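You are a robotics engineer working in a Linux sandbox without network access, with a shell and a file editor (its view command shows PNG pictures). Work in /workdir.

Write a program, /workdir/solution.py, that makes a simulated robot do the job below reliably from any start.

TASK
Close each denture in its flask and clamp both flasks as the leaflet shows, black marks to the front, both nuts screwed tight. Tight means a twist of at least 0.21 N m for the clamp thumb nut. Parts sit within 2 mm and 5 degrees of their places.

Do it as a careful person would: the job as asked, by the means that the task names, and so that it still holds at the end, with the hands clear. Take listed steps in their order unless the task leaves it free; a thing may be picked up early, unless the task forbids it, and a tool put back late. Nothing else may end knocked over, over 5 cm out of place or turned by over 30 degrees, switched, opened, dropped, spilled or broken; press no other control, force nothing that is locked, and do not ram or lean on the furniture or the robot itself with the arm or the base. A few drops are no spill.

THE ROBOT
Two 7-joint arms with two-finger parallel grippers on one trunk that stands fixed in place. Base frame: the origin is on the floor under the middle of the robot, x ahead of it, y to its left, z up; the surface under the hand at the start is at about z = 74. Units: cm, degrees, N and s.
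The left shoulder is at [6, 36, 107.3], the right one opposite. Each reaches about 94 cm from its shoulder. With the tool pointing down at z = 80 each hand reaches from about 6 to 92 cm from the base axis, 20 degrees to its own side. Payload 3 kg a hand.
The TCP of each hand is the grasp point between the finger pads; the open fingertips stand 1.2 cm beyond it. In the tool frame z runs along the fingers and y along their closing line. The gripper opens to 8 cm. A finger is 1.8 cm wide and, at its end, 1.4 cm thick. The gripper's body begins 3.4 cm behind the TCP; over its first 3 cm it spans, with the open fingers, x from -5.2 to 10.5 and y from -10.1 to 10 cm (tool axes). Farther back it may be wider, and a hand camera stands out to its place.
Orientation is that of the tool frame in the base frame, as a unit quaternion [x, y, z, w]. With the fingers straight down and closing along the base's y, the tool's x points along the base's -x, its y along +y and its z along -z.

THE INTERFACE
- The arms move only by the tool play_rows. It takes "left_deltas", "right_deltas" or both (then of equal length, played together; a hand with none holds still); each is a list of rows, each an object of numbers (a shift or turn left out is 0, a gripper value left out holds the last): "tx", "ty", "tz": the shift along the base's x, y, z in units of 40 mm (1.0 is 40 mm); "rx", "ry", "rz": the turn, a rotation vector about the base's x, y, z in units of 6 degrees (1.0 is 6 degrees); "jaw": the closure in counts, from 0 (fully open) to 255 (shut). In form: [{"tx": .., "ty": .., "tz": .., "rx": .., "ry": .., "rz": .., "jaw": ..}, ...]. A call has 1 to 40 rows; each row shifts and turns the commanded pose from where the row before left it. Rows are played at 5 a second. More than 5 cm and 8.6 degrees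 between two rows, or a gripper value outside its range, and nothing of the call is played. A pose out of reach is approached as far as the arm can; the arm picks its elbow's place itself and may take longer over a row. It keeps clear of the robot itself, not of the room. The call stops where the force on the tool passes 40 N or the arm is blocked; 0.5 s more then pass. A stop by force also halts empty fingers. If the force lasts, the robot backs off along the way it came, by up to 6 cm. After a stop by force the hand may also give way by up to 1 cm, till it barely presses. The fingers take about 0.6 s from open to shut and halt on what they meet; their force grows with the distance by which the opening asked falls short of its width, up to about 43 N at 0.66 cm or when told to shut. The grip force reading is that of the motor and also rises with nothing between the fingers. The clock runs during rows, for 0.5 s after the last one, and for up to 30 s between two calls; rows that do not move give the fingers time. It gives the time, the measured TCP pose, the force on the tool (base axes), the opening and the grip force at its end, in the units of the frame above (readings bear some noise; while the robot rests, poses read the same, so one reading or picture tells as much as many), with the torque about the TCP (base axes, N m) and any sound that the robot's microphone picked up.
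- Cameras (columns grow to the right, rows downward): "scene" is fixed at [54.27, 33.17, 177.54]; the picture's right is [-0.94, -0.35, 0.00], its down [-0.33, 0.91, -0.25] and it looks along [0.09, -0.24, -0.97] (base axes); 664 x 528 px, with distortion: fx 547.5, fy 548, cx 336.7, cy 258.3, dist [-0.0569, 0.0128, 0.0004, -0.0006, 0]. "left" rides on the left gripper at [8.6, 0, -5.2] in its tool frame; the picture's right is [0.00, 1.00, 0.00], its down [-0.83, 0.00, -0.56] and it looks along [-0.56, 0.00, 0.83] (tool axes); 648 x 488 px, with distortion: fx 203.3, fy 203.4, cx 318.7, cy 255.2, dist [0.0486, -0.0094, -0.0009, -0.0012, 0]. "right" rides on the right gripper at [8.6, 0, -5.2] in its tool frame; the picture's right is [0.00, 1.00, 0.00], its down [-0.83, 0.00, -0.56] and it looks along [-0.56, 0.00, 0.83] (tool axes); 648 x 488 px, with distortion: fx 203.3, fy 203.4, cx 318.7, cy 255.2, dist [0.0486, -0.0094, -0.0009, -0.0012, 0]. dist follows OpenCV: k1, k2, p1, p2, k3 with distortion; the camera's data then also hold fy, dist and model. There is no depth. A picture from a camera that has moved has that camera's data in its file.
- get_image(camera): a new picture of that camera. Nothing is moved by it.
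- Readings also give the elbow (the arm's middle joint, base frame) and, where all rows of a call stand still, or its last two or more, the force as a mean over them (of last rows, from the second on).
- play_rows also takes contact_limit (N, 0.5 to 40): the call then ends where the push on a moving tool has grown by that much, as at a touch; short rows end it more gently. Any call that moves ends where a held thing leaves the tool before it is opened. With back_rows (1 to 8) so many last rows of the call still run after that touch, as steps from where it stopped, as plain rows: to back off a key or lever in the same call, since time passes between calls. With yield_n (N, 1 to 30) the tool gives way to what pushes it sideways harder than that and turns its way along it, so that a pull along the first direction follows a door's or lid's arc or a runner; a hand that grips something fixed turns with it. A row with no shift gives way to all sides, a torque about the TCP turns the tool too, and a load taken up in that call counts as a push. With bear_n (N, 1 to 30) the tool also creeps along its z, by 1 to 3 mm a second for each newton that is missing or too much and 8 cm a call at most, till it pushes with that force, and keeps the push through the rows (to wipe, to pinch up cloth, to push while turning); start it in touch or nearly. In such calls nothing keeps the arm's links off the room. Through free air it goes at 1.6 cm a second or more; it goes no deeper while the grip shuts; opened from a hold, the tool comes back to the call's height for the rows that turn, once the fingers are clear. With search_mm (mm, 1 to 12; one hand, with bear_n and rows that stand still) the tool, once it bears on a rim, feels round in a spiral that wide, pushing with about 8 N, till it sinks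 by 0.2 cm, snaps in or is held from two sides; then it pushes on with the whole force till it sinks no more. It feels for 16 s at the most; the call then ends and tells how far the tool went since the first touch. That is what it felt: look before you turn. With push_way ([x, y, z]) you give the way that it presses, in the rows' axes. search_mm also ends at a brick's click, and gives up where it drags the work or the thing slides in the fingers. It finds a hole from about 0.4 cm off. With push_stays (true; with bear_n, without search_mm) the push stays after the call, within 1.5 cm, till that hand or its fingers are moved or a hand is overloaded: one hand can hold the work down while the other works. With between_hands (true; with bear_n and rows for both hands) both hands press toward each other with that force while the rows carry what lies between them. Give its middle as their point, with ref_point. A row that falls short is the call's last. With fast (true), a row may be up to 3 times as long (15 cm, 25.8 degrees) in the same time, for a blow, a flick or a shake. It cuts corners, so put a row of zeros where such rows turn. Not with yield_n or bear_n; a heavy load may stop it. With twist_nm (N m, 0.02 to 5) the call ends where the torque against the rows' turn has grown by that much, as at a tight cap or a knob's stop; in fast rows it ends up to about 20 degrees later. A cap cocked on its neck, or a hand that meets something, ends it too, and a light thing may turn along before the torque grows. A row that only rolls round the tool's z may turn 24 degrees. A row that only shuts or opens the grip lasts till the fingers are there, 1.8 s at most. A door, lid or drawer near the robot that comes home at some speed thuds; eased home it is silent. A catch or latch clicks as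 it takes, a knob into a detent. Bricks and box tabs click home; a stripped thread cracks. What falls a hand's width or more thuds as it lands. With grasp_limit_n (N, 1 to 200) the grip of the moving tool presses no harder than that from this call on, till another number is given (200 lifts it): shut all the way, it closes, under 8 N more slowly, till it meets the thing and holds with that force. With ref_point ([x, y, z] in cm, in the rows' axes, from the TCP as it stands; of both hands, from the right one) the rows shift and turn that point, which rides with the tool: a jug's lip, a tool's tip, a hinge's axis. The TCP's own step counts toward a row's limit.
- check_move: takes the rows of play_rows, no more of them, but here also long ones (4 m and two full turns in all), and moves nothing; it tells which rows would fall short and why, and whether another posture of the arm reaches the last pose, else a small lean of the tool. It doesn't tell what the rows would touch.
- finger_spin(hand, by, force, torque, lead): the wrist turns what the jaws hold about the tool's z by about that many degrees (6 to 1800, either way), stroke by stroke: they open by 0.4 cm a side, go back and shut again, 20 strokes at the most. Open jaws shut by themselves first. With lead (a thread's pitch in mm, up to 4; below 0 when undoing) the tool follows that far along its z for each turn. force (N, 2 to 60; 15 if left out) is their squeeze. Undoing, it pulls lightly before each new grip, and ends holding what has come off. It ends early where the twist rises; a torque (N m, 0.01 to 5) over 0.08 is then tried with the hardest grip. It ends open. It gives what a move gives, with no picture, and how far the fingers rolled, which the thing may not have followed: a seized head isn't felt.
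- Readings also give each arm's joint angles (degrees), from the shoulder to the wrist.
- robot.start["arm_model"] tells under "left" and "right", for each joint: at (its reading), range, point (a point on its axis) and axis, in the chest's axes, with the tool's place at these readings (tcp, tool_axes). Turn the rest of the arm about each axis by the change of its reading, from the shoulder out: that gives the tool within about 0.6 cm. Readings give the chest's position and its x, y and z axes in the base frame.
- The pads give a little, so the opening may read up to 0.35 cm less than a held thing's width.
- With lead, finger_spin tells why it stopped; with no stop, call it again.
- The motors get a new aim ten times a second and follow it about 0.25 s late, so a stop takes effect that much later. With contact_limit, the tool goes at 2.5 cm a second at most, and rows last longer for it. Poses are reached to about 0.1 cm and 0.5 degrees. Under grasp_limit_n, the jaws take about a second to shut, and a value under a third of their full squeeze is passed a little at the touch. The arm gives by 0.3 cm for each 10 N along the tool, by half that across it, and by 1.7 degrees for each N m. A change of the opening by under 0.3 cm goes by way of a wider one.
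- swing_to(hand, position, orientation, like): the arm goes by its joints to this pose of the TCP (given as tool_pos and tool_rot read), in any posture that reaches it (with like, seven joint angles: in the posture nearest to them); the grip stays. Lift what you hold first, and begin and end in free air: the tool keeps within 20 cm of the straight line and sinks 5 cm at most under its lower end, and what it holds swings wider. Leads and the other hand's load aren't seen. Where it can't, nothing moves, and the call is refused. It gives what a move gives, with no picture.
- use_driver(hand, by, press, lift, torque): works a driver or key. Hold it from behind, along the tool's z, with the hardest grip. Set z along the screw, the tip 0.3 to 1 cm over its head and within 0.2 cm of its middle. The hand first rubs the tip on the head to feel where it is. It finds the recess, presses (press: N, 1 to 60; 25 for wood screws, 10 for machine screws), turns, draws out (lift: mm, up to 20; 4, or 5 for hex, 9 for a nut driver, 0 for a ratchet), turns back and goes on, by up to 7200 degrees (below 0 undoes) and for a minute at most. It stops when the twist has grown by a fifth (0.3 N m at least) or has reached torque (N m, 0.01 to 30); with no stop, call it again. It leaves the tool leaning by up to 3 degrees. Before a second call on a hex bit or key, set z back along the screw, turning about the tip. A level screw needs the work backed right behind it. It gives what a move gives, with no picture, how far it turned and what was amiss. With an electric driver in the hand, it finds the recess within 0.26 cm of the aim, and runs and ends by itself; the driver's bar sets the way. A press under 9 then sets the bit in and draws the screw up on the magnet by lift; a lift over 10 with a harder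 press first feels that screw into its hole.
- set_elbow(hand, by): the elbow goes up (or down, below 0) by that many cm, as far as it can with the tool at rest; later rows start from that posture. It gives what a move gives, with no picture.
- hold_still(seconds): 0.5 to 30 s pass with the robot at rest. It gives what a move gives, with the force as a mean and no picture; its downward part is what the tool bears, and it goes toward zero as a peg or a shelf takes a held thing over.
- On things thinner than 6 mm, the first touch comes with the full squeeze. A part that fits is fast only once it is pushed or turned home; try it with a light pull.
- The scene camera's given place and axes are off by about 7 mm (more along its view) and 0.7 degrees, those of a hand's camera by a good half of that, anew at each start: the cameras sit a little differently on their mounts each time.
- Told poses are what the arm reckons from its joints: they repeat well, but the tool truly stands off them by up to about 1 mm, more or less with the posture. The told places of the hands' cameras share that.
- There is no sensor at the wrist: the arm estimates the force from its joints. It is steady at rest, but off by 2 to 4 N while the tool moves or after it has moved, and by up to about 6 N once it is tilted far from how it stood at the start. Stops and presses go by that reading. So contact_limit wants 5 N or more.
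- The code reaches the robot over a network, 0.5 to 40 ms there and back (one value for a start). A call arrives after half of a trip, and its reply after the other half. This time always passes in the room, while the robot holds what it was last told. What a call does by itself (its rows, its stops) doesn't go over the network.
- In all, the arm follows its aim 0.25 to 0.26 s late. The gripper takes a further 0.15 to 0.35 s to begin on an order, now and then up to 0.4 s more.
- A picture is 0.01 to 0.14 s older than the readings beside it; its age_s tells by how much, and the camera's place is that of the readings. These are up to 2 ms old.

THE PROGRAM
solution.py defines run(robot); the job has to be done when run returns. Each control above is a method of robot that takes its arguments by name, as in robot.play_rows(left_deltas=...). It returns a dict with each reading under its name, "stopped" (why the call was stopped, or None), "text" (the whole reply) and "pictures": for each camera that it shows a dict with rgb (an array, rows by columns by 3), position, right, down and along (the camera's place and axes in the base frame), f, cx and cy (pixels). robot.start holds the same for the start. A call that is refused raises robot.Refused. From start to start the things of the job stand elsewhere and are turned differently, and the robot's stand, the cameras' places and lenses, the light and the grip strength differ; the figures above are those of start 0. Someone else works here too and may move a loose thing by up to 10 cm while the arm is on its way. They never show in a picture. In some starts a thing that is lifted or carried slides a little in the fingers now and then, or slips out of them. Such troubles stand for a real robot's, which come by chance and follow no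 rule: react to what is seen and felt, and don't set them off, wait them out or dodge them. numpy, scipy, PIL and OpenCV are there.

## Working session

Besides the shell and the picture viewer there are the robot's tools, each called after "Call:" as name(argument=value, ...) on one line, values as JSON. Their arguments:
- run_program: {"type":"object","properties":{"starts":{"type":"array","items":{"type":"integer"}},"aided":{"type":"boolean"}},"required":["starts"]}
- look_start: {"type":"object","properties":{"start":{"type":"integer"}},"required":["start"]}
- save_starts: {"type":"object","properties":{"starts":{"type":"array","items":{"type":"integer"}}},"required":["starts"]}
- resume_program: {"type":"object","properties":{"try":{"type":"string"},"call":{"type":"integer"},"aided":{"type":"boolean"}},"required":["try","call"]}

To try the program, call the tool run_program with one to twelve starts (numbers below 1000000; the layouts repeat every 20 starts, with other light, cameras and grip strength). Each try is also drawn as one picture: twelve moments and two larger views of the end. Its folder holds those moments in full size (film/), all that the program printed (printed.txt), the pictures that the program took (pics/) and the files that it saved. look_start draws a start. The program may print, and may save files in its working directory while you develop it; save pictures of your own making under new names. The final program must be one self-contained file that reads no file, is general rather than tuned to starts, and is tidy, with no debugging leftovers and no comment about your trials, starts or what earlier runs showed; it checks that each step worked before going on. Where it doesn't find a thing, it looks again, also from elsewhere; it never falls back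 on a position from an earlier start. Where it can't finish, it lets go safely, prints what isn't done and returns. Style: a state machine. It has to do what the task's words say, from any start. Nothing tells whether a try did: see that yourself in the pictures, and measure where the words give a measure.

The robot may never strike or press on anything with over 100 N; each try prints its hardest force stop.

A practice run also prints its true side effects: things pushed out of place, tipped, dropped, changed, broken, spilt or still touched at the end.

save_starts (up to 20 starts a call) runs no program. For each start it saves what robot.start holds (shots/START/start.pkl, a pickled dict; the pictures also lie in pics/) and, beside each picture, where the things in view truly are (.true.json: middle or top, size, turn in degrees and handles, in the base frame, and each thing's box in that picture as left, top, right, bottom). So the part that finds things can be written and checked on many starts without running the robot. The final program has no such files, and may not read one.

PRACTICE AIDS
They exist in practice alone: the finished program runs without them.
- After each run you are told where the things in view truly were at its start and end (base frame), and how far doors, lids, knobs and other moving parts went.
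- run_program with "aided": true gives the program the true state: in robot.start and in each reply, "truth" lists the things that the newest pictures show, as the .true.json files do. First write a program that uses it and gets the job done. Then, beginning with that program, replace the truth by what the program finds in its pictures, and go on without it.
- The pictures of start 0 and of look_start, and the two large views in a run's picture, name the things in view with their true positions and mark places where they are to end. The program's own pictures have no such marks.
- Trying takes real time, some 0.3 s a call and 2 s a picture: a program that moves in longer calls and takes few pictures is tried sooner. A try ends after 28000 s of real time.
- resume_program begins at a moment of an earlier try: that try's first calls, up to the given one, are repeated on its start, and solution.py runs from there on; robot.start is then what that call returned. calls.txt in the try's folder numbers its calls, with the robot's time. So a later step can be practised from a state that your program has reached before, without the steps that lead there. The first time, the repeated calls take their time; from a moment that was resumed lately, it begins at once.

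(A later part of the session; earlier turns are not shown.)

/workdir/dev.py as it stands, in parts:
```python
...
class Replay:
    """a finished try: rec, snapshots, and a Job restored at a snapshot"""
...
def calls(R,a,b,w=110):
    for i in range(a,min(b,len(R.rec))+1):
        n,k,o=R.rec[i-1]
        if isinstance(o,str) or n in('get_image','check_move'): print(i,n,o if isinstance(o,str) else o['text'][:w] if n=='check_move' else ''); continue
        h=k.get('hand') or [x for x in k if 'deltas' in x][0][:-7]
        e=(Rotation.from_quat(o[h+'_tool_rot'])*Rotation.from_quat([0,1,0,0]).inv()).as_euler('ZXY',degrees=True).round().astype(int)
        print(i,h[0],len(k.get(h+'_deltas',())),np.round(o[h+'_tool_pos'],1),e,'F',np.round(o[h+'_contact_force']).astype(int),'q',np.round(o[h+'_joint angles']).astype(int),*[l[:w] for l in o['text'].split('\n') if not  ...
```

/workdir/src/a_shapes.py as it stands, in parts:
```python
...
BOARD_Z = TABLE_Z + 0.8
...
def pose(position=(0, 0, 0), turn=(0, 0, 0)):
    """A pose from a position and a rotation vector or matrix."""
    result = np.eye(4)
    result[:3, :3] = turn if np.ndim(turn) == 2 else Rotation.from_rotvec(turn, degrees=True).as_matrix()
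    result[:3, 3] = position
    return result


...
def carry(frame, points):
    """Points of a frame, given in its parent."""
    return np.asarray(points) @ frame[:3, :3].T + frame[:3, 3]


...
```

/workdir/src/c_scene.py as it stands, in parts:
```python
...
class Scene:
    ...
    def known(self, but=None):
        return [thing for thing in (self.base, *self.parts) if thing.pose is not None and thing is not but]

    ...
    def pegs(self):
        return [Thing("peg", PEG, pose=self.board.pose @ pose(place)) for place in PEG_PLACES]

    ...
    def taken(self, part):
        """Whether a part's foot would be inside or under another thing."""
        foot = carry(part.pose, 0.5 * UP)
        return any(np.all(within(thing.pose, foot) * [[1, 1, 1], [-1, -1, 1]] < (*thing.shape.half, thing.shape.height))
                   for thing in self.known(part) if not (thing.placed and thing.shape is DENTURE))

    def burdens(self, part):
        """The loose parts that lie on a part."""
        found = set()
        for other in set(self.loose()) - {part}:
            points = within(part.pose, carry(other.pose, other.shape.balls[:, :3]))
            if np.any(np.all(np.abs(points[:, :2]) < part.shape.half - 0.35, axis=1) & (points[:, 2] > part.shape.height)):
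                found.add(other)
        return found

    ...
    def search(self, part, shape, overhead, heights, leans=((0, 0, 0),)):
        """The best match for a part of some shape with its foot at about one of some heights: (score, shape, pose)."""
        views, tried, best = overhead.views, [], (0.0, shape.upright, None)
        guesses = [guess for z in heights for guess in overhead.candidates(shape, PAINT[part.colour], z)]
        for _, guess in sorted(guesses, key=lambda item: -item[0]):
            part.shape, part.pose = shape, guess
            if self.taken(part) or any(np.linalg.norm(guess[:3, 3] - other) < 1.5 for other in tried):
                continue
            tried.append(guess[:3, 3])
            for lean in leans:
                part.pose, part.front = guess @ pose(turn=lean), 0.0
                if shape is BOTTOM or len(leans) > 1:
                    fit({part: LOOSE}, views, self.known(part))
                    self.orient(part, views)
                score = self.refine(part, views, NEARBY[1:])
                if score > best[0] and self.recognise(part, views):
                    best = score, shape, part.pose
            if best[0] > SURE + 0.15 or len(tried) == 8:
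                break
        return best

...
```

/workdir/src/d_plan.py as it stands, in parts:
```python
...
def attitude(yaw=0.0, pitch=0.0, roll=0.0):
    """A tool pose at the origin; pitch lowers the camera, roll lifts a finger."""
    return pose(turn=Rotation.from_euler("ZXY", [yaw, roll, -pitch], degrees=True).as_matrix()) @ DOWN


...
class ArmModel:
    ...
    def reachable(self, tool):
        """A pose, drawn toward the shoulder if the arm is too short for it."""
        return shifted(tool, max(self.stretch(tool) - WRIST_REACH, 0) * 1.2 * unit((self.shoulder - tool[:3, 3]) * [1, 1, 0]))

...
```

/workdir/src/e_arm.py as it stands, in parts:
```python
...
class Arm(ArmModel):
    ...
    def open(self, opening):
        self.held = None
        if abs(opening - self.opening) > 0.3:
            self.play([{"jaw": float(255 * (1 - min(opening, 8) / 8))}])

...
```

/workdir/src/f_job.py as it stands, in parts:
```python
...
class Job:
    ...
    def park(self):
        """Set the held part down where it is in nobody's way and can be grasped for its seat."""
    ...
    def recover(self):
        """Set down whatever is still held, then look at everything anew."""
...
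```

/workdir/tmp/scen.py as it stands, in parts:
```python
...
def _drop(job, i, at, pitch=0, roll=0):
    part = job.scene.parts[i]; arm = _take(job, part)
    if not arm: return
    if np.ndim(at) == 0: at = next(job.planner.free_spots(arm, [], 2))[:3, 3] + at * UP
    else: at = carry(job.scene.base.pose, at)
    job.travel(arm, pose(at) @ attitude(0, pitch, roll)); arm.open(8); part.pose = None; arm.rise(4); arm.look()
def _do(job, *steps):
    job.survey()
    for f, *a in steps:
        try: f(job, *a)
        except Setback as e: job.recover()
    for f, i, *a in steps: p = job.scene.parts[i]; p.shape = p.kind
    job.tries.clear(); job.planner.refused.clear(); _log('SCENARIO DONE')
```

```bash
cd /workdir && for s in 26 30 31; do grep -vE "^ *46 " runs/034_start$s/log.txt | grep -vE "touch=False|seen|flask|bar" | sed -E 's/  +/ /g' | cut -c1-190; echo; done
```

```text
 0 survey cpu1
 44 clamp base ERR [-0.06 -0.01 0.05] yaw 0.1 tilt 0.1/0 true [74.0, 3.5, 83.0] 8.7
 44 pink denture ERR [-0.08 -0.06 0.01] yaw -0.0 tilt 0.0/0 true [73.5, 31.0, 75.6] 0.0
 44 red denture ERR [ 0.02 -0.01 0. ] yaw -0.1 tilt 0.0/0 true [73.5, -24.0, 75.6] 0.0
 44 yellow spring ERR [-0.11 -0.05 -0.01] yaw -0.0 tilt 0.0/0 true [79.6, 31.3, 75.9] 0.0
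 44 yellow spring ERR [-0.1 -0.08 0.01] yaw -0.0 tilt 0.0/0 true [53.0, 28.2, 75.1] 0.0
 44 black nut ERR [-0.03 -0.01 0. ] yaw 0.0 tilt 0.0/0 true [82.0, -18.5, 75.6] 0.0
 44 black nut ERR [-0.08 -0.01 0. ] yaw -0.0 tilt 0.0/0 true [83.8, -4.8, 75.6] 0.0
 55 hold [-0.09 0.01 1.72] pitch 0.5 w3.86 s0.80 ERR [ 0.03 0.01 -0.05] yaw -0.5 tilt 0.6/0 true [73.4, 31.0, 77.6]
 58 hold [-0.03 0.02 1.75] pitch 0.5 w3.86 s0.83 ERR [-0.1 -0.05 -0. ] yaw -1.1 tilt 90.1/90 true [62.0, 0.8, 103.1]
 72 hold [ 0.5 -0.02 1.6 ] pitch 2.8 w5.11 s0.60 ERR [-0.05 -1.38 0.05] yaw -89.2 tilt 2.9/179 true [62.1, 0.9, 102.2]
 75 lower touch=True above=1.06 F=[-0.4, -0.9, -0.5]
 79 MOVED pink denture [[62.0, 0.8, 103.1], [62.1, 0.9, 102.2]] -> [74.9, -11.0, 75.6]
 89 hold [-0.04 -0.08 1.7 ] pitch 1.2 w3.86 s0.86 ERR [ 0.04 -0.01 -0.09] yaw 0.4 tilt 1.2/0 true [73.5, -24.0, 77.6]
 91 SETBACK the right arm didn't get there
 91 recover cpu48
 98 MOVED red denture [[73.5, -24.0, 75.6], [73.5, -24.0, 77.6]] -> [82.1, -18.5, 77.2]
 98 SETBACK the black nut isn't where it was
 98 recover cpu48
 100 SKIP black nut
 112 hold [ 0.15 -0. 1.87] pitch 1.3 w1.74 s0.69 ERR [-0.1 0.16 0.02] yaw -0.0 tilt 1.6/0 true [79.5, 31.2, 77.9]
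 114 SETBACK the left arm didn't get there
 114 recover cpu48
 121 MOVED yellow clamp spring [[79.6, 31.3, 75.9], [79.5, 31.2, 77.9]] -> [53.0, 28.0, 77.3]
 128 hold [-0.15 -0.07 1.91] pitch 5.9 w1.76 s0.60 ERR [-0.08 -0.04 -0.05] yaw -0.0 tilt 6.1/0 true [52.9, 28.1, 77.1]
 133 MOVED yellow clamp spring [[53.0, 28.0, 77.3], [53.0, 28.0, 79.3]] -> [73.4, 28.9, 75.6]
 133 MOVED yellow clamp spring [[53.0, 28.0, 79.3], [73.4, 28.9, 75.6]] -> [76.1, 29.0, 75.6]
 133 SCENARIO DONE
 133 survey cpu49
 177 base s0.87 ERR [-0.06 -0.02 0.05] yaw 0.0 tilt 0.0/0 true [74.0, 3.5, 83.0]
 177 clamp base ERR [-0.06 -0.02 0.05] yaw 0.0 tilt 0.0/0 true [74.0, 3.5, 83.0] 8.7
 177 TOPPLED pink denture ERR [-0.53 -0.92 0. ] yaw -90.8 tilt 0.0/180 true [74.9, -11.0, 75.6] 0.0
 177 red denture ERR [-0.05 -0.02 -0.05] yaw 0.5 tilt 0.8/0 true [82.1, -18.5, 77.2] 0.0
 177 TOPPLED yellow spring ERR [-0.1 -0.02 0.03] yaw 85.2 tilt 0.0/90 true [73.4, 28.9, 75.6] 0.0
 177 TOPPLED yellow spring ERR [-0.15 -0.06 0.03] yaw 84.5 tilt 0.0/90 true [76.1, 29.0, 75.6] 0.0
 177 black nut ERR [-0.27 -0.14 -0. ] yaw 0.0 tilt 0.0/0 true [82.0, -18.5, 75.6] 0.0
 177 black nut ERR [-0.08 -0.03 -0.01] yaw -0.0 tilt 0.0/0 true [83.8, -4.8, 75.6] 0.0
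 177 end cpu70

 0 survey cpu1
 44 clamp base ERR [ 0.01 -0.05 0.06] yaw -0.1 tilt 0.1/0 true [74.0, -1.5, 83.0] 8.9
 44 pink denture ERR [ 0.08 -0.03 0.01] yaw 0.4 tilt 0.0/0 true [73.5, 26.0, 75.6] 0.0
 44 red denture ERR [-0.04 0. -0.01] yaw -0.2 tilt 0.0/0 true [73.7, -30.8, 75.6] 0.0
 44 yellow spring ERR [ 0.01 -0.07 -0.01] yaw -0.0 tilt 0.0/0 true [83.6, -10.9, 75.9] 0.0
 44 yellow spring ERR [-0.03 -0.03 -0.01] yaw -0.0 tilt 0.0/0 true [89.7, -8.3, 75.1] 0.0
 44 black nut ERR [-0.04 -0.05 -0.02] yaw 0.0 tilt 0.0/0 true [82.5, -25.8, 75.6] 0.0
 44 black nut ERR [-0.01 -0.06 -0. ] yaw 0.0 tilt 0.0/0 true [83.5, -20.3, 75.6] 0.0
 55 hold [-0.06 0.08 1.74] pitch 0.6 w3.89 s0.74 ERR [ 0.06 -0. -0.06] yaw -0.7 tilt 0.6/0 true [73.6, 26.0, 77.6]
 58 hold [-0.18 0.01 1.76] pitch 0.4 w3.89 s0.85 ERR [ 0.14 -0.09 0.01] yaw -0.5 tilt 89.8/90 true [62.1, 0.9, 103.0]
 75 hold [0.11 0.06 1.51] pitch 4.3 w5.14 s0.58 ERR [-0.05 -1.45 -0.04] yaw -89.2 tilt 4.4/179 true [62.0, 1.2, 102.3]
 78 lower touch=True above=1.04 F=[0.2, 0.0, -0.5]
 82 MOVED pink denture [[62.1, 0.9, 103.0], [62.0, 1.2, 102.3]] -> [58.2, 8.3, 75.6]
 94 hold [0. 0.12 1.72] pitch 1.6 w3.89 s0.78 ERR [-0.04 0.04 -0.06] yaw 0.1 tilt 2.0/0 true [73.6, -30.8, 77.6]
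 96 SETBACK the right arm didn't get there
 96 recover cpu49
 103 MOVED red denture [[73.7, -30.8, 75.6], [73.6, -30.8, 77.6]] -> [82.5, -25.7, 77.2]
 103 SETBACK the black nut isn't where it was
 103 recover cpu49
 115 hold [0.09 0.07 1.28] pitch 1.1 w3.0 s0.77 ERR [-0.03 -0.13 0.05] yaw 0.0 tilt 1.1/0 true [83.4, -20.3, 77.6]
 117 SETBACK the right arm didn't get there
 117 recover cpu49
 119 SKIP yellow spring
 119 SKIP yellow spring
 119 SCENARIO DONE
 119 survey cpu50
 145 play_rows ['heard: thud']
 147 MOVED clamp thumb nut [[83.4, -20.3, 77.6], [65.9, -45.9, 100.6]] -> [61.8, -9.4, 75.6]
 165 base s0.86 ERR [ 0.01 -0.04 0.05] yaw -0.2 tilt 0.0/0 true [74.0, -1.5, 83.0]
 165 clamp base ERR [ 0.01 -0.04 0.05] yaw -0.2 tilt 0.0/0 true [74.0, -1.5, 83.0] 8.9
 165 TOPPLED pink denture ERR [ 0.01 -1.02 -0. ] yaw -90.0 tilt 0.0/180 true [58.2, 8.3, 75.6] 0.0
 165 red denture ERR [ 0.34 0.22 -0.83] yaw 0.7 tilt 16.5/0 true [82.5, -25.7, 77.2] 0.0
 165 yellow spring ERR [ 0.01 -0.06 -0.01] yaw -0.0 tilt 0.0/0 true [83.6, -10.9, 75.9] 0.0
 165 yellow spring ERR [-0.03 -0.02 -0.01] yaw -0.0 tilt 0.0/0 true [89.7, -8.3, 75.1] 0.0
 165 black nut ERR [-0.06 -0.12 -0. ] yaw 0.0 tilt 0.0/0 true [82.5, -25.8, 75.6] 0.0
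 165 MISSING black nut 0.0
 165 end cpu75

 0 survey cpu1
 44 clamp base ERR [ 0.05 -0.04 0.06] yaw 0.1 tilt 0.1/0 true [74.0, 3.5, 83.0] 9.3
 44 pink denture ERR [ 0.03 -0.1 0.01] yaw -0.0 tilt 0.0/0 true [73.5, 31.0, 75.6] 0.0
 44 red denture ERR [ 0.13 -0. -0.01] yaw -0.8 tilt 0.0/0 true [73.5, -24.0, 75.6] 0.0
 44 yellow spring ERR [ 0.02 -0.1 -0. ] yaw 0.0 tilt 0.0/0 true [79.6, 29.0, 75.9] 0.0
 44 yellow spring ERR [-0. -0.1 -0. ] yaw 0.0 tilt 0.0/0 true [83.3, 33.2, 75.9] 0.0
 44 black nut ERR [0.07 0. 0.01] yaw 0.0 tilt 0.0/0 true [82.0, -18.5, 75.6] 0.0
 44 black nut ERR [0.06 0. 0.01] yaw -0.0 tilt 0.0/0 true [83.2, -10.8, 75.6] 0.0
 58 hold [-0.1 0.04 1.82] pitch 0.8 w3.88 s0.70 ERR [ 0.04 -0.1 -0.15] yaw -0.2 tilt 0.6/0 true [73.6, 31.0, 77.6]
 61 hold [-0.04 0.06 1.86] pitch 1.3 w3.88 s0.74 ERR [-0. -0.2 -0.06] yaw -0.8 tilt 89.9/90 true [61.9, 0.9, 103.1]
 74 hold [ 0.33 -0.05 1.6 ] pitch 3.2 w5.12 s0.60 ERR [ 0.1 -1.63 0.16] yaw -90.4 tilt 3.2/179 true [62.0, 1.2, 102.0]
 77 lower touch=True above=1.16 F=[-1.0, -0.6, -1.4]
 81 MOVED pink denture [[61.9, 0.9, 103.1], [62.0, 1.2, 102.0]] -> [66.1, -10.6, 75.6]
 94 hold [-0.09 -0.07 1.9 ] pitch 0.7 w3.88 s0.91 ERR [ 0.09 0.08 -0.11] yaw 0.4 tilt 1.0/0 true [73.5, -24.0, 77.5]
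 96 SETBACK the right arm didn't get there
 96 recover cpu49
 103 MOVED red denture [[73.5, -24.0, 75.6], [73.5, -24.0, 77.5]] -> [82.0, -18.7, 77.2]
 103 SETBACK the black nut isn't where it was
 103 recover cpu49
 115 hold [0.09 0.01 1.6 ] pitch 11.6 w3.1 s0.82 ERR [ 0.13 -0.02 -0.03] yaw 0.0 tilt 0.6/0 true [83.1, -10.9, 77.6]
 117 SETBACK the right arm didn't get there
 117 recover cpu49
 124 MOVED clamp thumb nut [[82.0, -18.5, 75.6], [83.1, -10.9, 77.6]] -> [65.9, -46.0, 100.2]
 130 hold [-0.13 -0.03 1.9 ] pitch 1.1 w1.75 s0.78 ERR [ 0.09 -0.09 -0.03] yaw 0.0 tilt 1.1/0 true [79.6, 28.9, 77.9]
 132 SETBACK the left arm didn't get there
 132 recover cpu50
 139 MOVED yellow clamp spring [[83.3, 33.2, 75.9], [79.6, 28.9, 77.9]] -> [83.3, 33.0, 78.1]
 139 MOVED clamp thumb nut [[83.1, -10.9, 77.6], [65.9, -46.0, 100.2]] -> [64.5, -44.3, 79.4]
 139 SETBACK the yellow spring isn't where it was
 139 recover cpu50
 141 SCENARIO DONE
 141 survey cpu50
 186 base s0.82 ERR [ 0.05 -0.05 0.05] yaw 0.1 tilt 0.0/0 true [74.0, 3.5, 83.0]
 186 clamp base ERR [ 0.05 -0.05 0.05] yaw 0.1 tilt 0.0/0 true [74.0, 3.5, 83.0] 9.3
 186 TOPPLED pink denture ERR [ 0.06 -0.98 -0.03] yaw -90.2 tilt 0.0/180 true [66.2, -10.6, 75.6] 0.0
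 186 red denture ERR [ 0.11 0.04 -0.01] yaw 1.5 tilt 2.0/0 true [82.0, -18.7, 77.2] 0.0
 186 yellow spring ERR [-0.06 -0.06 -0.06] yaw 0.0 tilt 2.0/0 true [83.3, 33.0, 78.1] 0.0
 186 yellow spring ERR [ 13.62 -37.34 -0.71] yaw 0.0 tilt 27.8/0 true [83.3, 33.0, 78.1] 0.0
 186 black nut ERR [-0.22 -0.25 0. ] yaw 0.0 tilt 0.0/0 true [82.0, -18.5, 75.6] 0.0
 186 black nut ERR [ 15.67 -19.08 0.44] yaw 0.0 tilt 37.1/0 true [82.0, -18.5, 75.6] 0.0
 186 end cpu90
```

```bash
cd /workdir && cat > tmp/b.py <<'E'
from dev import *
for r,a,b in (('034_start30',54,72),('034_start30',95,96),('034_start30',114,117),('034_start31',116,117),('034_start31',131,132)):
    R=Replay(r); calls(R,a,b,200); print()
E
./py tmp/b.py
```

```text
54 l 3 [73.6 26.1 78.5] [-91   0   0] F [0 0 0] q [ -5  48  16  93 -17  42 -72]
55 get_image 
56 l 20 [ 62.    1.8 103. ] [-89 -90 -91] F [-2  3  0] q [-42  49  69 115  73  45 -48]
57 l 3 [ 62.    1.8 103. ] [-56 -90 -57] F [-2  3  1] q [-42  49  69 115  73  45 -48]
58 get_image 
59 r 1 [ 65.9 -46.1 101. ] [0 0 0] F [1 0 0] q [-11  13   1 110   0  56 -10]
60 r 19 [ 62.3 -21.9 102. ] [ 90   0 -90] F [1 2 0] q [ -29   25   24  117   78   87 -140]
61 r 6 [ 62.2  -2.9 101.9] [ 90   1 -90] F [1 2 0] q [ -15   29   32  114   91   70 -141]
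62 r 1 [ 62.2  -2.9 102. ] [ 90   0 -90] F [ 0  3 -1] q [ -15   29   32  114   92   70 -141]
63 r 1 [ 62.2  -2.9 102. ] [ 90   0 -90] F [ 0  3 -2] q [ -15   29   32  114   92   69 -142]
64 r 1 [ 62.3  -2.9 102. ] [ 90   0 -90] F [ 1  2 -1] q [ -15   29   32  114   91   69 -141]
65 r 1 [ 62.3  -2.9 102. ] [ 90   0 -90] F [ 1  1 -1] q [ -15   29   32  114   91   69 -141]
66 r 3 [ 62.3  -2.9 102. ] [ 90   0 -90] F [ 1  1 -1] q [ -15   29   32  114   91   69 -141]
67 get_image 
68 r 11 [ 62.3   0.1 101.9] [ 90   0 -90] F [0 1 0] q [ -12   30   33  112   93   66 -142]
69 r 1 [ 62.2   0.1 101.9] [ 90   0 -90] F [0 2 0] q [ -12   30   33  112   93   66 -142]
70 l 1 [ 62.1   1.8 103. ] [-56 -90 -57] F [-3  4  0] q [-42  49  69 115  73  45 -48]
71 l 3 [ 61.8  11.7 103. ] [-45 -90 -45] F [-2  2  0] q [-54  44  68 120  68  55 -46]
72 l 14 [ 66.   46.1 101. ] [ 0 -1  0] F [0 0 0] q [-45  17  38 109 -12  58  -2]

95 r 10 [ 62.9 -33.6  87.9] [ 0  0 60] F [ 3  1 -1] q [  5  64  -7  51   6 126  -1]
96 r 4 [ 64.4 -33.6  87.8] [ 0  0 60] F [2 1 0] q [  2  76  -3  28   4 136   2]

114 r 3 [ 83.5 -20.4  78.1] [58  0  0] F [-1  0 -1] q [  9  71   6  48  -6  62 -44]
115 get_image 
116 r 13 [ 60.4 -23.5  86.8] [ 0  0 60] F [ 3  1 -1] q [  8  60   1  60   9 120  10]
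117 r 6 [ 63.4 -22.8  86.8] [ 0  0 60] F [ 1  1 -2] q [  8  77   5  27   8 134  14]

116 r 30 [ 60.  -17.9  86.8] [ 0  0 60] F [-1 -1  1] q [ 14  62   0  56  14 121  14]
117 r 6 [ 62.3 -17.1  86.8] [ 0  0 60] F [-3 -2  2] q [ 12  78   2  27  14 134  18]

131 l 10 [74.6 29.7 82.8] [ 0  0 30] F [ 1  0 -2] q [ -4  73  23  37 -18 102  10]
132 l 1 [74.9 29.6 82.9] [ 0  0 30] F [ 0 -2 -2] q [ -1  79  20  25 -16 107   8]
```

```bash
cd /workdir && cat > tmp/a.py <<'E'
from tmp.ed import ed
ed('c','''            if self.taken(part) or any(''','''            if self.taken(part) or self.floats(part) or any(''',
'''    def burdens(self''','''    def floats(self, part):
        """Whether a part would be off the ground with nothing near enough to bear it."""
        points = np.vstack([carry(thing.pose, thing.shape.balls[:, :3]) for thing in self.known(part) + self.pegs()])
        return part.pose[2, 3] > BOARD_Z + 0.1 and np.linalg.norm(points - part.middle, axis=1).min() > part.shape.half[0] + 2

    def burdens(self''')
s=open('tmp/scen.py').read()
s=s.replace("        except Setback as e: job.recover()\n","        except Setback as e:\n            if job.recover() == job.park: job.park()\n")
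s=s.replace("pose(at) @ attitude(0, pitch, roll))","arm.reachable(pose(at) @ attitude(-90 * arm.side, pitch, roll)))")
open('tmp/scen.py','w').write(s)
E
./py tmp/a.py; EXTRA="$(cat tmp/scen.py)
MOST_SETBACKS=8
def scenario(job):
    _do(job, (_flip,1),(_drop,5,13,60),(_flip,11),(_lay,12),(_drop,9,8,30),(_drop,2,11,40),(_drop,7,11,0,30))
" ./build
```

```text
2025 solution.py
```

Call:
run_program(starts=[26,30,31,20], aided=true)

```text
start 26: the program ran to its end; ended at 1182 s after 823 calls; force stops 0; side effects: fk nut1 is still touched; picture: runs/035_start26/film.png
truly, at the start (base frame, cm): brass flask bottom middle [57.0, 18.7, 76.1], turned -45.0 degrees; pink denture middle [73.5, 31.0, 75.6], turned -90.0 degrees; brass flask ring middle [63.5, 32.0, 76.2], turned -90.0 degrees; brass flask cover middle [68.9, 18.2, 75.6], turned 0.0 degrees; silver flask bottom middle [54.7, -25.5, 75.9], turned 81.0 degrees; red denture middle [73.5, -24.0, 75.6], turned -90.0 degrees; silver flask ring middle [64.6, 2.1, 76.2], turned -89.0 degrees; silver flask cover middle [61.6, -12.0, 75.6], turned 55.0 degrees; blue press bar middle [57.3, 3.7, 75.3], turned -95.0 degrees; yellow clamp spring middle [53.0, 28.2, 75.1], turned 105.0 degrees; yellow clamp spring middle [79.6, 31.3, 75.9], turned 96.0 degrees; clamp thumb nut middle [83.8, -4.8, 75.6], turned 20.0 degrees; clamp thumb nut middle [82.0, -18.5, 75.6], turned -90.0 degrees; flask clamp base middle [74.0, 3.5, 83.0], turned -90.0 degrees; grey parts board middle [71.0, 3.5, 75.0], turned -90.0 degrees; flask clamp leaflet middle [102.4, -8.1, 87.3], turned -94.0 degrees
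truly, at the end (base frame, cm): blue press bar middle [74.0, 3.6, 87.4], turned -90.0 degrees; yellow clamp spring middle [74.0, -2.7, 89.0], turned -7.0 degrees; clamp thumb nut middle [83.8, -4.8, 75.6], turned 20.0 degrees; clamp thumb nut middle [62.2, 0.8, 103.0], turned 180.0 degrees; flask clamp base middle [74.0, 3.5, 83.0], turned -90.0 degrees; grey parts board middle [71.0, 3.5, 75.0], turned -90.0 degrees
Not found: pink denture
Not found: pink denture
Setback: the black nut isn't in the fingers as it should be
CRASH Thing(name='black nut', shape=<<run_path>.Shape object at 0x7f79ec782250>, colour='', pose=array([[  0.77,   0.64,  -0.01,  62.07],
       [ -0.01,  -0.  ,  -1.  ,   1.65],
       [ -0.64,   0.77,   0.  , 102.92],
       [  0.  ,   0.  ,   0.  ,   1.  ]]), placed=False, front=0.0) is not in list

start 30: the program ran to its end; ended at 255 s after 144 calls; force stops 0; side effects: fk nut0 is still touched; picture: runs/035_start30/film.png
truly, at the start (base frame, cm): brass flask bottom middle [64.9, 15.8, 76.1], turned 179.0 degrees; pink denture middle [73.5, 26.0, 75.6], turned -90.0 degrees; brass flask ring middle [56.9, 26.6, 76.2], turned 70.0 degrees; brass flask cover middle [75.5, 15.8, 75.6], turned 70.0 degrees; silver flask bottom middle [60.5, -18.6, 76.1], turned 109.0 degrees; red denture middle [73.7, -30.8, 75.6], turned 9.0 degrees; silver flask ring middle [63.5, -30.0, 76.2], turned -90.0 degrees; silver flask cover middle [73.1, -20.5, 75.6], turned -93.0 degrees; blue press bar middle [59.6, -2.4, 75.3], turned 171.0 degrees; yellow clamp spring middle [83.6, -10.9, 75.9], turned -179.0 degrees; yellow clamp spring middle [89.7, -8.3, 75.1], turned 84.0 degrees; clamp thumb nut middle [83.5, -20.3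, 75.6], turned -15.0 degrees; clamp thumb nut middle [82.5, -25.8, 75.6], turned -135.0 degrees; teal t-shirt middle [68.6, -55.0, 78.5], its own corners (two of the hem, then the upper outer ends) [[73.0, -41.4, 74.6], [70.4, -55.0, 74.5], [60.9, -46.4, 74.7], [76.5, -48.0, 74.5]], the middle of its top edge [67.7, -69.0, 75.3], 13% lying open; flask clamp base middle [74.0, -1.5, 83.0], turned -90.0 degrees; grey parts board middle [71.0, -1.5, 75.0], turned -90.0 degrees
truly, at the end (base frame, cm): brass flask bottom middle [64.9, 15.8, 76.1], turned 179.0 degrees; pink denture middle [58.2, 8.0, 75.6], turned -1.0 degrees; brass flask ring middle [56.9, 26.6, 76.2], turned 70.0 degrees; brass flask cover middle [75.5, 15.8, 75.6], turned 70.0 degrees; silver flask bottom middle [60.5, -18.6, 76.1], turned 109.0 degrees; red denture middle [75.0, -29.0, 75.6], turned 31.0 degrees; silver flask ring middle [63.5, -30.0, 76.2], turned -90.0 degrees; silver flask cover middle [73.1, -20.5, 75.6], turned -93.0 degrees; blue press bar middle [59.6, -2.4, 75.3], turned 171.0 degrees; yellow clamp spring middle [83.6, -10.9, 75.9], turned -179.0 degrees; yellow clamp spring middle [89.7, -8.3, 75.1], turned 84.0 degrees; clamp thumb nut middle [80.5, -23.3, 82.3], turned -172.0 degrees; clamp thumb nut middle [61.9, 4.6, 75.6], turned 77.0 degrees; flask clamp base middle [74.1, -1.5, 83.0], turned -90.0 degrees; grey parts board middle [71.0, -1.5, 75.0], turned -90.0 degrees; folded teal t-shirt middle [75.2, 50.2, 76.9], turned -89.0 degrees
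CRASH the right arm touched something

start 31: the program ran to its end; ended at 1203 s after 801 calls; force stops 0; side effects: fk nut0 is still touched; picture: runs/035_start31/film.png
truly, at the start (base frame, cm): brass flask bottom middle [83.3, -1.2, 76.1], turned 92.0 degrees; pink denture middle [73.5, 31.0, 75.6], turned -90.0 degrees; brass flask ring middle [55.8, 29.0, 76.2], turned 17.0 degrees; brass flask cover middle [62.3, 18.4, 75.6], turned 117.0 degrees; silver flask bottom middle [55.6, -15.9, 76.0], turned 91.0 degrees; red denture middle [73.5, -24.0, 75.6], turned -90.0 degrees; silver flask ring middle [63.5, -25.0, 76.2], turned -90.0 degrees; silver flask cover middle [85.5, 12.7, 75.6], turned 125.0 degrees; blue press bar middle [59.0, -0.7, 75.3], turned 18.0 degrees; yellow clamp spring middle [79.6, 29.0, 75.9], turned -147.0 degrees; yellow clamp spring middle [83.3, 33.2, 75.9], turned -123.0 degrees; clamp thumb nut middle [83.2, -10.8, 75.6], turned 46.0 degrees; clamp thumb nut middle [82.0, -18.5, 75.6], turned -90.0 degrees; grey parts board middle [71.0, 3.5, 75.0], turned -90.0 degrees; flask clamp base middle [74.0, 3.5, 83.0], turned -90.0 degrees; teal t-shirt middle [68.6, -50.0, 78.5], its own corners (two of the hem, then the upper outer ends) [[73.0, -36.4, 74.6], [70.4, -50.0, 74.5], [60.9, -41.4, 74.7], [76.5, -43.0, 74.5]], the middle of its top edge [67.7, -64.0, 75.3], 13% lying open
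truly, at the end (base frame, cm): brass flask bottom middle [74.0, 3.5, 77.8], turned -90.0 degrees; brass flask ring middle [74.0, 3.5, 79.9], turned -90.0 degrees; brass flask cover middle [73.9, 3.5, 81.5], turned -90.0 degrees; silver flask bottom middle [74.0, 3.5, 83.0], turned -90.0 degrees; silver flask ring middle [74.0, 3.5, 85.1], turned -90.0 degrees; silver flask cover middle [74.0, 3.6, 86.7], turned -90.0 degrees; blue press bar middle [74.1, 3.5, 87.4], turned 90.0 degrees; yellow clamp spring middle [74.0, 9.8, 89.0], turned 160.0 degrees; yellow clamp spring middle [74.0, -2.7, 89.0], turned -128.0 degrees; clamp thumb nut middle [62.1, -0.8, 103.0], turned 1.0 degrees; clamp thumb nut middle [59.8, -1.0, 75.6], turned 142.0 degrees; flask clamp base middle [74.0, 3.5, 83.0], turned -90.0 degrees; grey parts board middle [71.0, 3.5, 75.0], turned -90.0 degrees
Setback: the black nut isn't to be seen where it was left
Setback: the black nut isn't in the fingers as it should be
CRASH Thing(name='black nut', shape=<<run_path>.Shape object at 0x7f9240386250>, colour='', pose=array([[ -0.76,   0.64,   0.  ,  62.13],
       [ -0.  ,  -0.01,   1.  ,  -1.64],
       [  0.64,   0.76,   0.01, 103.06],
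       [  0.  ,   0.  ,   0.  ,   1.  ]]), placed=False, front=0.0) is not in list

start 20: the program ran to its end; ended at 1165 s after 730 calls; force stops 1, the hardest at 40 N; side effects: none; picture: runs/035_start20/film.png
truly, at the start (base frame, cm): brass flask bottom middle [58.7, 28.4, 76.1], turned 161.0 degrees; pink denture middle [73.5, 31.0, 75.6], turned -90.0 degrees; brass flask ring middle [85.4, 32.7, 76.2], turned -175.0 degrees; brass flask cover middle [84.2, 8.5, 75.6], turned -108.0 degrees; silver flask bottom middle [60.5, -10.8, 76.1], turned -93.0 degrees; red denture middle [72.2, -24.7, 75.6], turned -136.0 degrees; silver flask ring middle [56.4, -26.4, 76.2], turned -62.0 degrees; silver flask cover middle [69.8, -10.7, 75.6], turned 100.0 degrees; blue press bar middle [60.1, 5.0, 75.3], turned -37.0 degrees; yellow clamp spring middle [53.2, 19.0, 75.1], turned 129.0 degrees; yellow clamp spring middle [74.3, 25.6, 75.9], turned -111.0 degrees; clamp thumb nut middle [81.9, -13.5, 75.6], turned -172.0 degrees; clamp thumb nut middle [82.0, -18.5, 75.6], turned -90.0 degrees; teal t-shirt middle [68.6, -50.0, 78.5], its own corners (two of the hem, then the upper outer ends) [[73.0, -36.4, 74.6], [70.4, -50.0, 74.5], [60.9, -41.4, 74.7], [76.5, -43.0, 74.5]], the middle of its top edge [67.7, -64.0, 75.3], 13% lying open; flask clamp base middle [74.0, 3.5, 83.0], turned -90.0 degrees; grey parts board middle [71.0, 3.5, 75.0], turned -90.0 degrees
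truly, at the end (base frame, cm): brass flask bottom middle [74.0, 3.5, 77.8], turned -90.0 degrees; pink denture middle [60.6, 17.9, 75.6], turned 31.0 degrees; brass flask ring middle [82.2, 30.1, 76.2], turned 90.0 degrees; brass flask cover middle [84.1, 11.4, 75.6], turned -93.0 degrees; silver flask bottom middle [60.5, -10.8, 76.1], turned -93.0 degrees; red denture middle [71.9, -20.9, 75.6], turned -34.0 degrees; silver flask ring middle [56.4, -26.4, 76.2], turned -62.0 degrees; silver flask cover middle [70.1, -12.0, 75.6], turned 96.0 degrees; blue press bar middle [60.1, 5.0, 75.3], turned -37.0 degrees; yellow clamp spring middle [53.2, 19.0, 75.1], turned 129.0 degrees; yellow clamp spring middle [75.2, 21.7, 75.6], turned -158.0 degrees; clamp thumb nut middle [67.5, -24.7, 76.3], turned -179.0 degrees; clamp thumb nut middle [77.4, -27.1, 75.6], turned -84.0 degrees; teal t-shirt middle [68.6, -50.0, 78.5], its own corners (two of the hem, then the upper outer ends) [[73.0, -36.4, 74.6], [70.4, -50.0, 74.5], [60.9, -41.4, 74.7], [76.5, -43.0, 74.5]], the middle of its top edge [67.7, -64.0, 75.3], 13% lying open; folded teal t-shirt middle [75.2, 55.2, 76.9], turned -89.0 degrees; folded teal t-shirt middle [75.7, 55.7, 74.9], turned -91.0 degrees
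Setback: the brass flask cover isn't to be seen where it was left
Setback: the brass flask cover isn't to be seen where it was left
Setback: the pink denture isn't where it was
Setback: the pink denture isn't where it was
Setback: the pink denture isn't in the fingers as it should be
Setback: the pink denture isn't where it was
Setback: the pink denture isn't where it was
Setback: the pink denture isn't where it was
Setback: the pink denture isn't where it was
Not done: not in the clamp are pink denture, brass flask ring, brass flask cover, silver flask bottom, red denture, silver flask ring, silver flask cover, blue press bar, yellow spring, yellow spring, black nut, black nut
Not done: the nuts aren't both tight.
```

```bash
cd /workdir; ./ev '035_*' 135 | grep -v MOVED | grep -v "File"; tail -5 runs/035_start30/log.txt | cut -c1-200
```

```text
== runs/035_start20
 102 SETBACK the black nut isn't where it was
 115 hold [0.24 0.02 1.43] pitch 11.8 w3.13 s0.49 ERR [0.1 0.18 0.05] yaw -0.0 tilt 0.4/0
 117 SETBACK the right arm the force on the tool passed its limit at 40 N (the readings are from after the stop)
 177 SETBACK the silver cover isn't in the fingers as it should be
 226 TOPPLED yellow spring ERR [-0.07 0.25 0.04] yaw -90.5 tilt 0.0/90
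 226 TOPPLED black nut ERR [0.12 0.22 0.06] yaw -89.4 tilt 0.0/90
 228 CHOOSE brass cover [84.1 8.7 75.3] c74 left PULL[-1.4 5.1] yrp[105. -0. 44.] [-3. 0.5 2.6] o0.0 [] f8.8 
 246 SETBACK the brass cover isn't to be seen where it was left
 293 TOPPLED yellow spring ERR [-0.04 0.16 0.03] yaw -89.8 tilt 0.0/90
 293 TOPPLED black nut ERR [0.11 0.22 0.06] yaw -89.1 tilt 0.0/90
 295 CHOOSE brass cover [84.2 9.3 75.3] c77 left PULL[-0.9 3.2] yrp[105. -0. 38.] [-2.9 0.5 2.6] o0.0 [] f10.7 
 313 SETBACK the brass cover isn't to be seen where it was left
 359 TOPPLED yellow spring ERR [-0.07 0.18 0.03] yaw -88.6 tilt 0.0/90
 359 TOPPLED black nut ERR [0.11 0.21 0.06] yaw -89.5 tilt 0.0/90
 381 base s0.33 ERR [-0.04 0.11 0.05] yaw 0.1 tilt 0.0/0
 385 base s0.44 ERR [-0.02 0.11 0.05] yaw 0.1 tilt 0.0/0
 407 SETBACK the pink denture isn't where it was
 453 TOPPLED yellow spring ERR [-0.1 0.28 0.04] yaw -89.8 tilt 0.0/90
 453 TOPPLED black nut ERR [0.12 0.2 0.06] yaw -89.5 tilt 0.0/90
 459 SETBACK the pink denture isn't where it was
 505 TOPPLED yellow spring ERR [-0.04 0.16 0.03] yaw -89.5 tilt 0.0/90
 505 TOPPLED black nut ERR [0.12 0.2 0.06] yaw -89.7 tilt 0.0/90
 519 SETBACK the pink denture isn't in the fingers as it should be
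 566 TOPPLED yellow spring ERR [-0.09 0.26 0.04] yaw -87.9 tilt 0.0/90
 566 TOPPLED black nut ERR [0.11 0.2 0.06] yaw -89.4 tilt 0.0/90
 572 SETBACK the pink denture isn't where it was
 619 TOPPLED yellow spring ERR [-0.08 0.27 0.04] yaw -89.1 tilt 0.0/90
 619 TOPPLED black nut ERR [0.13 0.22 0.06] yaw -89.9 tilt 0.0/90
 625 SETBACK the pink denture isn't where it was
 671 TOPPLED yellow spring ERR [-0.04 0.14 0.03] yaw -89.7 tilt 0.0/90
 671 TOPPLED black nut ERR [0.13 0.2 0.06] yaw -89.2 tilt 0.0/90
 677 SETBACK the pink denture isn't where it was
 723 TOPPLED yellow spring ERR [-0.04 0.15 0.03] yaw -90.6 tilt 0.0/90
 723 TOPPLED black nut ERR [0.11 0.19 0.06] yaw -89.3 tilt 0.0/90
 729 SETBACK the pink denture isn't where it was
 730 end cpu138
== runs/035_start26
 74 hold [-0.05 -0. 1.48] pitch 0.1 w5.11 s0.05 ERR [-0.01 -0.88 0.31] yaw -90.8 tilt 0.4/180
 141 hold [ 0.09 -0.06 1.9 ] pitch 0.5 w1.62 s0.58 ERR [-0.11 0.02 -0.01] yaw -0.0 tilt 0.5/0
 228 MISSING pink denture 0.0
 228 TOPPLED black nut ERR [-0.1 -0.03 -0.02] yaw -0.0 tilt 0.0/180
 272 MISSING pink denture 0.0
 272 TOPPLED black nut ERR [-0.08 -0.01 -0.03] yaw -0.0 tilt 0.0/180
 310 base s0.52 ERR [-0.04 0. 0.05] yaw 0.2 tilt 0.0/0
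 370 TOPPLED pink denture ERR [-0.49 -0.82 0. ] yaw -91.1 tilt 0.0/180
 370 TOPPLED black nut ERR [-0.11 -0.02 -0.02] yaw -0.0 tilt 0.0/180
 407 hold [ 0.21 -0.02 1.48] pitch 4.0 w5.12 s0.59 ERR [-0.65 -1.01 0.06] yaw -89.6 tilt 4.1/180
 407 hand_over cpu104
 410 hold [ 0.05 -0.06 1.42] pitch 4.3 w5.12 s0.57 ERR [-1.21 -0.09 0.03] yaw -107.2 tilt 89.8/90
 789 base s0.53 ERR [-0.08 0.01 0.05] yaw 0.1 tilt 0.0/0
 801 base s0.59 ERR [-0.1 -0.01 0.05] yaw -0.4 tilt 0.0/0
 815 hand_over cpu116
 823 SETBACK the black nut isn't in the fingers as it should be
 _wrap(Job, _n, before=lambda s, n=_n: (_log(n, f'cpu{_tm.process_time():.0f}') if n in ('survey', 'recover', 'finish', 'slide_base', '
 return dict(things=[(t.pose, t.placed, t.front) for t in (sc.board, sc.base, *sc.parts)], toppled={i: TOPPLED.index(p.shape) for i, p 
ValueError: Thing(name='black nut', shape=<<run_path>.Shape object at 0x7f79ec782250>, colour='', pose=array([[ 0.77, 0.64, -0.01, 62.0
 823 end cpu116
== runs/035_start30
 72 hold [ 0.02 -0.08 1.53] pitch 8.3 w5.14 s0.55 ERR [-0.03 -1.33 -0.05] yaw -88.3 tilt 8.5/173
 124 SETBACK the black nut isn't in the fingers as it should be
 139 hold [0.27 0.04 1.49] pitch 11.6 w2.96 s0.50 ERR [ 0.13 -0.08 0.03] yaw 0.0 tilt 0.3/0
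 141 SETBACK the right arm the arm was blocked
 144 SETBACK the right arm touched something
 144 end cpu51
== runs/035_start31
 74 hold [ 0.2 -0.2 1.4] pitch 9.8 w5.14 s0.51 ERR [ 0.01 -1.44 0.05] yaw -89.4 tilt 9.7/173
 234 TOPPLED pink denture ERR [ 0.08 -0.92 -0.02] yaw -89.5 tilt 0.0/180
 234 TOPPLED black nut ERR [ 0.05 -0.02 -0. ] yaw -0.0 tilt 0.0/180
 234 TOPPLED black nut ERR [0.02 0.08 0.05] yaw 88.9 tilt 0.0/90
 235 CHOOSE clamp base [74. 3.4 75.6] c18 right PULL[-0. 4.4] yrp[ 90. 0. -11.] [ 9.6 -2.7 2. ] o4.0 [] f9.1 -> slide_base
 259 hold [1.16 0. 3.45] pitch 30.2 w5.88 s0.22 ERR [-0.18 0.05 0.84] yaw 2.9 tilt 8.9/16
 268 CHOOSE clamp base [74.1 6.6 75.6] c18 left PULL[-0.1 -4.5] yrp[-91. 0. -11.] [-9.6 -2.7 2. ] o4.0 [] f9.1 -> slide_base
 326 hold [0.03 0.02 1.51] pitch 0.6 w5.14 s0.46 ERR [ 0.05 -1.01 -0.04] yaw -89.6 tilt 0.7/180
 326 hand_over cpu82
 329 hold [0.03 0. 1.51] pitch 0.6 w5.14 s0.07 ERR [ 1.03 -0.03 -0. ] yaw -53.9 tilt 89.7/91
 708 hand_over cpu95
 731 SETBACK the black nut isn't to be seen where it was left
 780 TOPPLED black nut ERR [ 0.03 -0.02 -0.02] yaw -0.0 tilt 0.0/180
 792 hand_over cpu106
 801 SETBACK the black nut isn't in the fingers as it should be
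 _wrap(Job, _n, before=lambda s, n=_n: (_log(n, f'cpu{_tm.process_time():.0f}') if n in ('survey', 'recover', 'finish', 'slide_base', '
 return dict(things=[(t.pose, t.placed, t.front) for t in (sc.board, sc.base, *sc.parts)], toppled={i: TOPPLED.index(p.shape) for i, p 
ValueError: Thing(name='black nut', shape=<<run_path>.Shape object at 0x7f9240386250>, colour='', pose=array([[ -0.76, 0.64, 0. , 62.13
 801 end cpu106
  File "solution.py", line 1431, in play
    raise Setback(f"the {self.hand} arm touched something")
<run_path>.Setback: the right arm touched something

 144 end cpu51
```

```bash
cd /workdir && cat > tmp/b.py <<'E'
from dev import *
for r,a,b in (('035_start26',816,823),('035_start31',796,801),('035_start30',136,144)):
    R=Replay(r); calls(R,a,b,100); print([(R.rec[i][2].get('left_width'),R.rec[i][2].get('right_width')) for i in range(b-3,b)])
E
./py tmp/b.py
```

```text
816 l 14 [ 62.2   1.4 103. ] [-91 -40 -90] F [-2 -1 -2] q [-39  46  66 114  73  49 -97]
817 l 3 [ 62.2   1.5 103. ] [-91 -40 -90] F [-1 -1 -1] q [-39  46  65 114  73  49 -97]
818 get_image 
819 r 1 [ 66. -46. 101.] [0 0 0] F [ 2  1 -1] q [-21  14  12 110  -3  56  -7]
820 r 19 [ 62.  -21.7 102.9] [ 90   0 -90] F [-3  3  4] q [ -40   26   36  118   75   83 -138]
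821 r 6 [ 62.1  -2.8 102.9] [ 90   0 -90] F [-2  3  5] q [ -25   32   44  114   87   64 -140]
822 r 11 [ 62.2   0.2 102.9] [ 90   0 -90] F [-4  2  0] q [ -22   34   45  112   88   61 -141]
823 r 1 [ 62.1   0.2 102.9] [ 90  -1 -90] F [-4  4  2] q [ -22   33   45  112   88   61 -141]
[(2.98, 5.17), (2.98, 5.17), (2.95, 4.44)]
796 l 1 [ 66.1  46.  100.9] [0 0 0] F [ 0 -2 -2] q [-66  28  63 109 -28  61   9]
797 l 19 [ 62.1  21.7 103. ] [-90   0 -90] F [ 0 -3 -1] q [-77  91  86 124   0  43 -94]
798 l 6 [ 62.1   2.7 103.1] [-90   0 -90] F [ 0 -2  1] q [ -52   87   86  121   14   22 -104]
799 l 1 [ 62.2   2.7 103.1] [-90   0 -90] F [ 1 -2  0] q [ -52   87   86  121   14   22 -104]
800 l 11 [ 62.1  -0.2 103.1] [-90   0 -90] F [-1 -3  1] q [ -48   88   86  119   14   20 -104]
801 l 1 [ 62.1  -0.2 103.1] [-90   1 -90] F [-4 -3  1] q [ -48   88   86  119   13   20 -104]
[(5.17, 3.1), (5.17, 3.1), (4.64, 3.07)]
136 r 1 [ 83.4 -20.3  76.4] [ 47   0 -12] F [-1  0 -1] q [ -6  68  26  64 -22  43 -30]
137 r 2 [ 83.4 -20.3  78.3] [ 47   0 -12] F [ 0  0 -2] q [ -7  66  26  66 -22  44 -30]
138 r 3 [ 83.4 -20.3  78.3] [ 47   0 -12] F [ 0  0 -2] q [ -7  66  26  66 -22  44 -30]
139 get_image 
140 r 17 [ 83.5 -31.   82.6] [120   0  62] F [-2 -1  0] q [ 16  59  -4  74 -75  58 -55]
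141 r 2 [ 83.4 -31.2  78.6] [120   0  62] F [-1 -2 -1] q [ 16  64  -4  70 -76  58 -53] the right wrist leant on something, up to 12 N stopped in row 2 (right hand): the arm was blocked; the commanded pose is now the measured one
142 l 3 [ 65.9  46.  101.1] [0 0 0] F [0 0 0] q [-13  14   4 110  -1  56  -9] the right wrist leant on something, up to 5 N
143 r 3 [ 83.4 -31.2  78.6] [120   0  62] F [-1 -2 -1] q [ 16  64  -4  70 -76  58 -53] the right wrist leant on something, up to 5 N
144 r 37 [ 80.5 -24.1  82.5] [-90   0  62] F [1 2 0] q [-25  70  37  66  30  62  65] the right wrist leant on something, up to 5 N
[(1.18, 2.96), (1.18, 2.96), (1.18, 2.96)]
```

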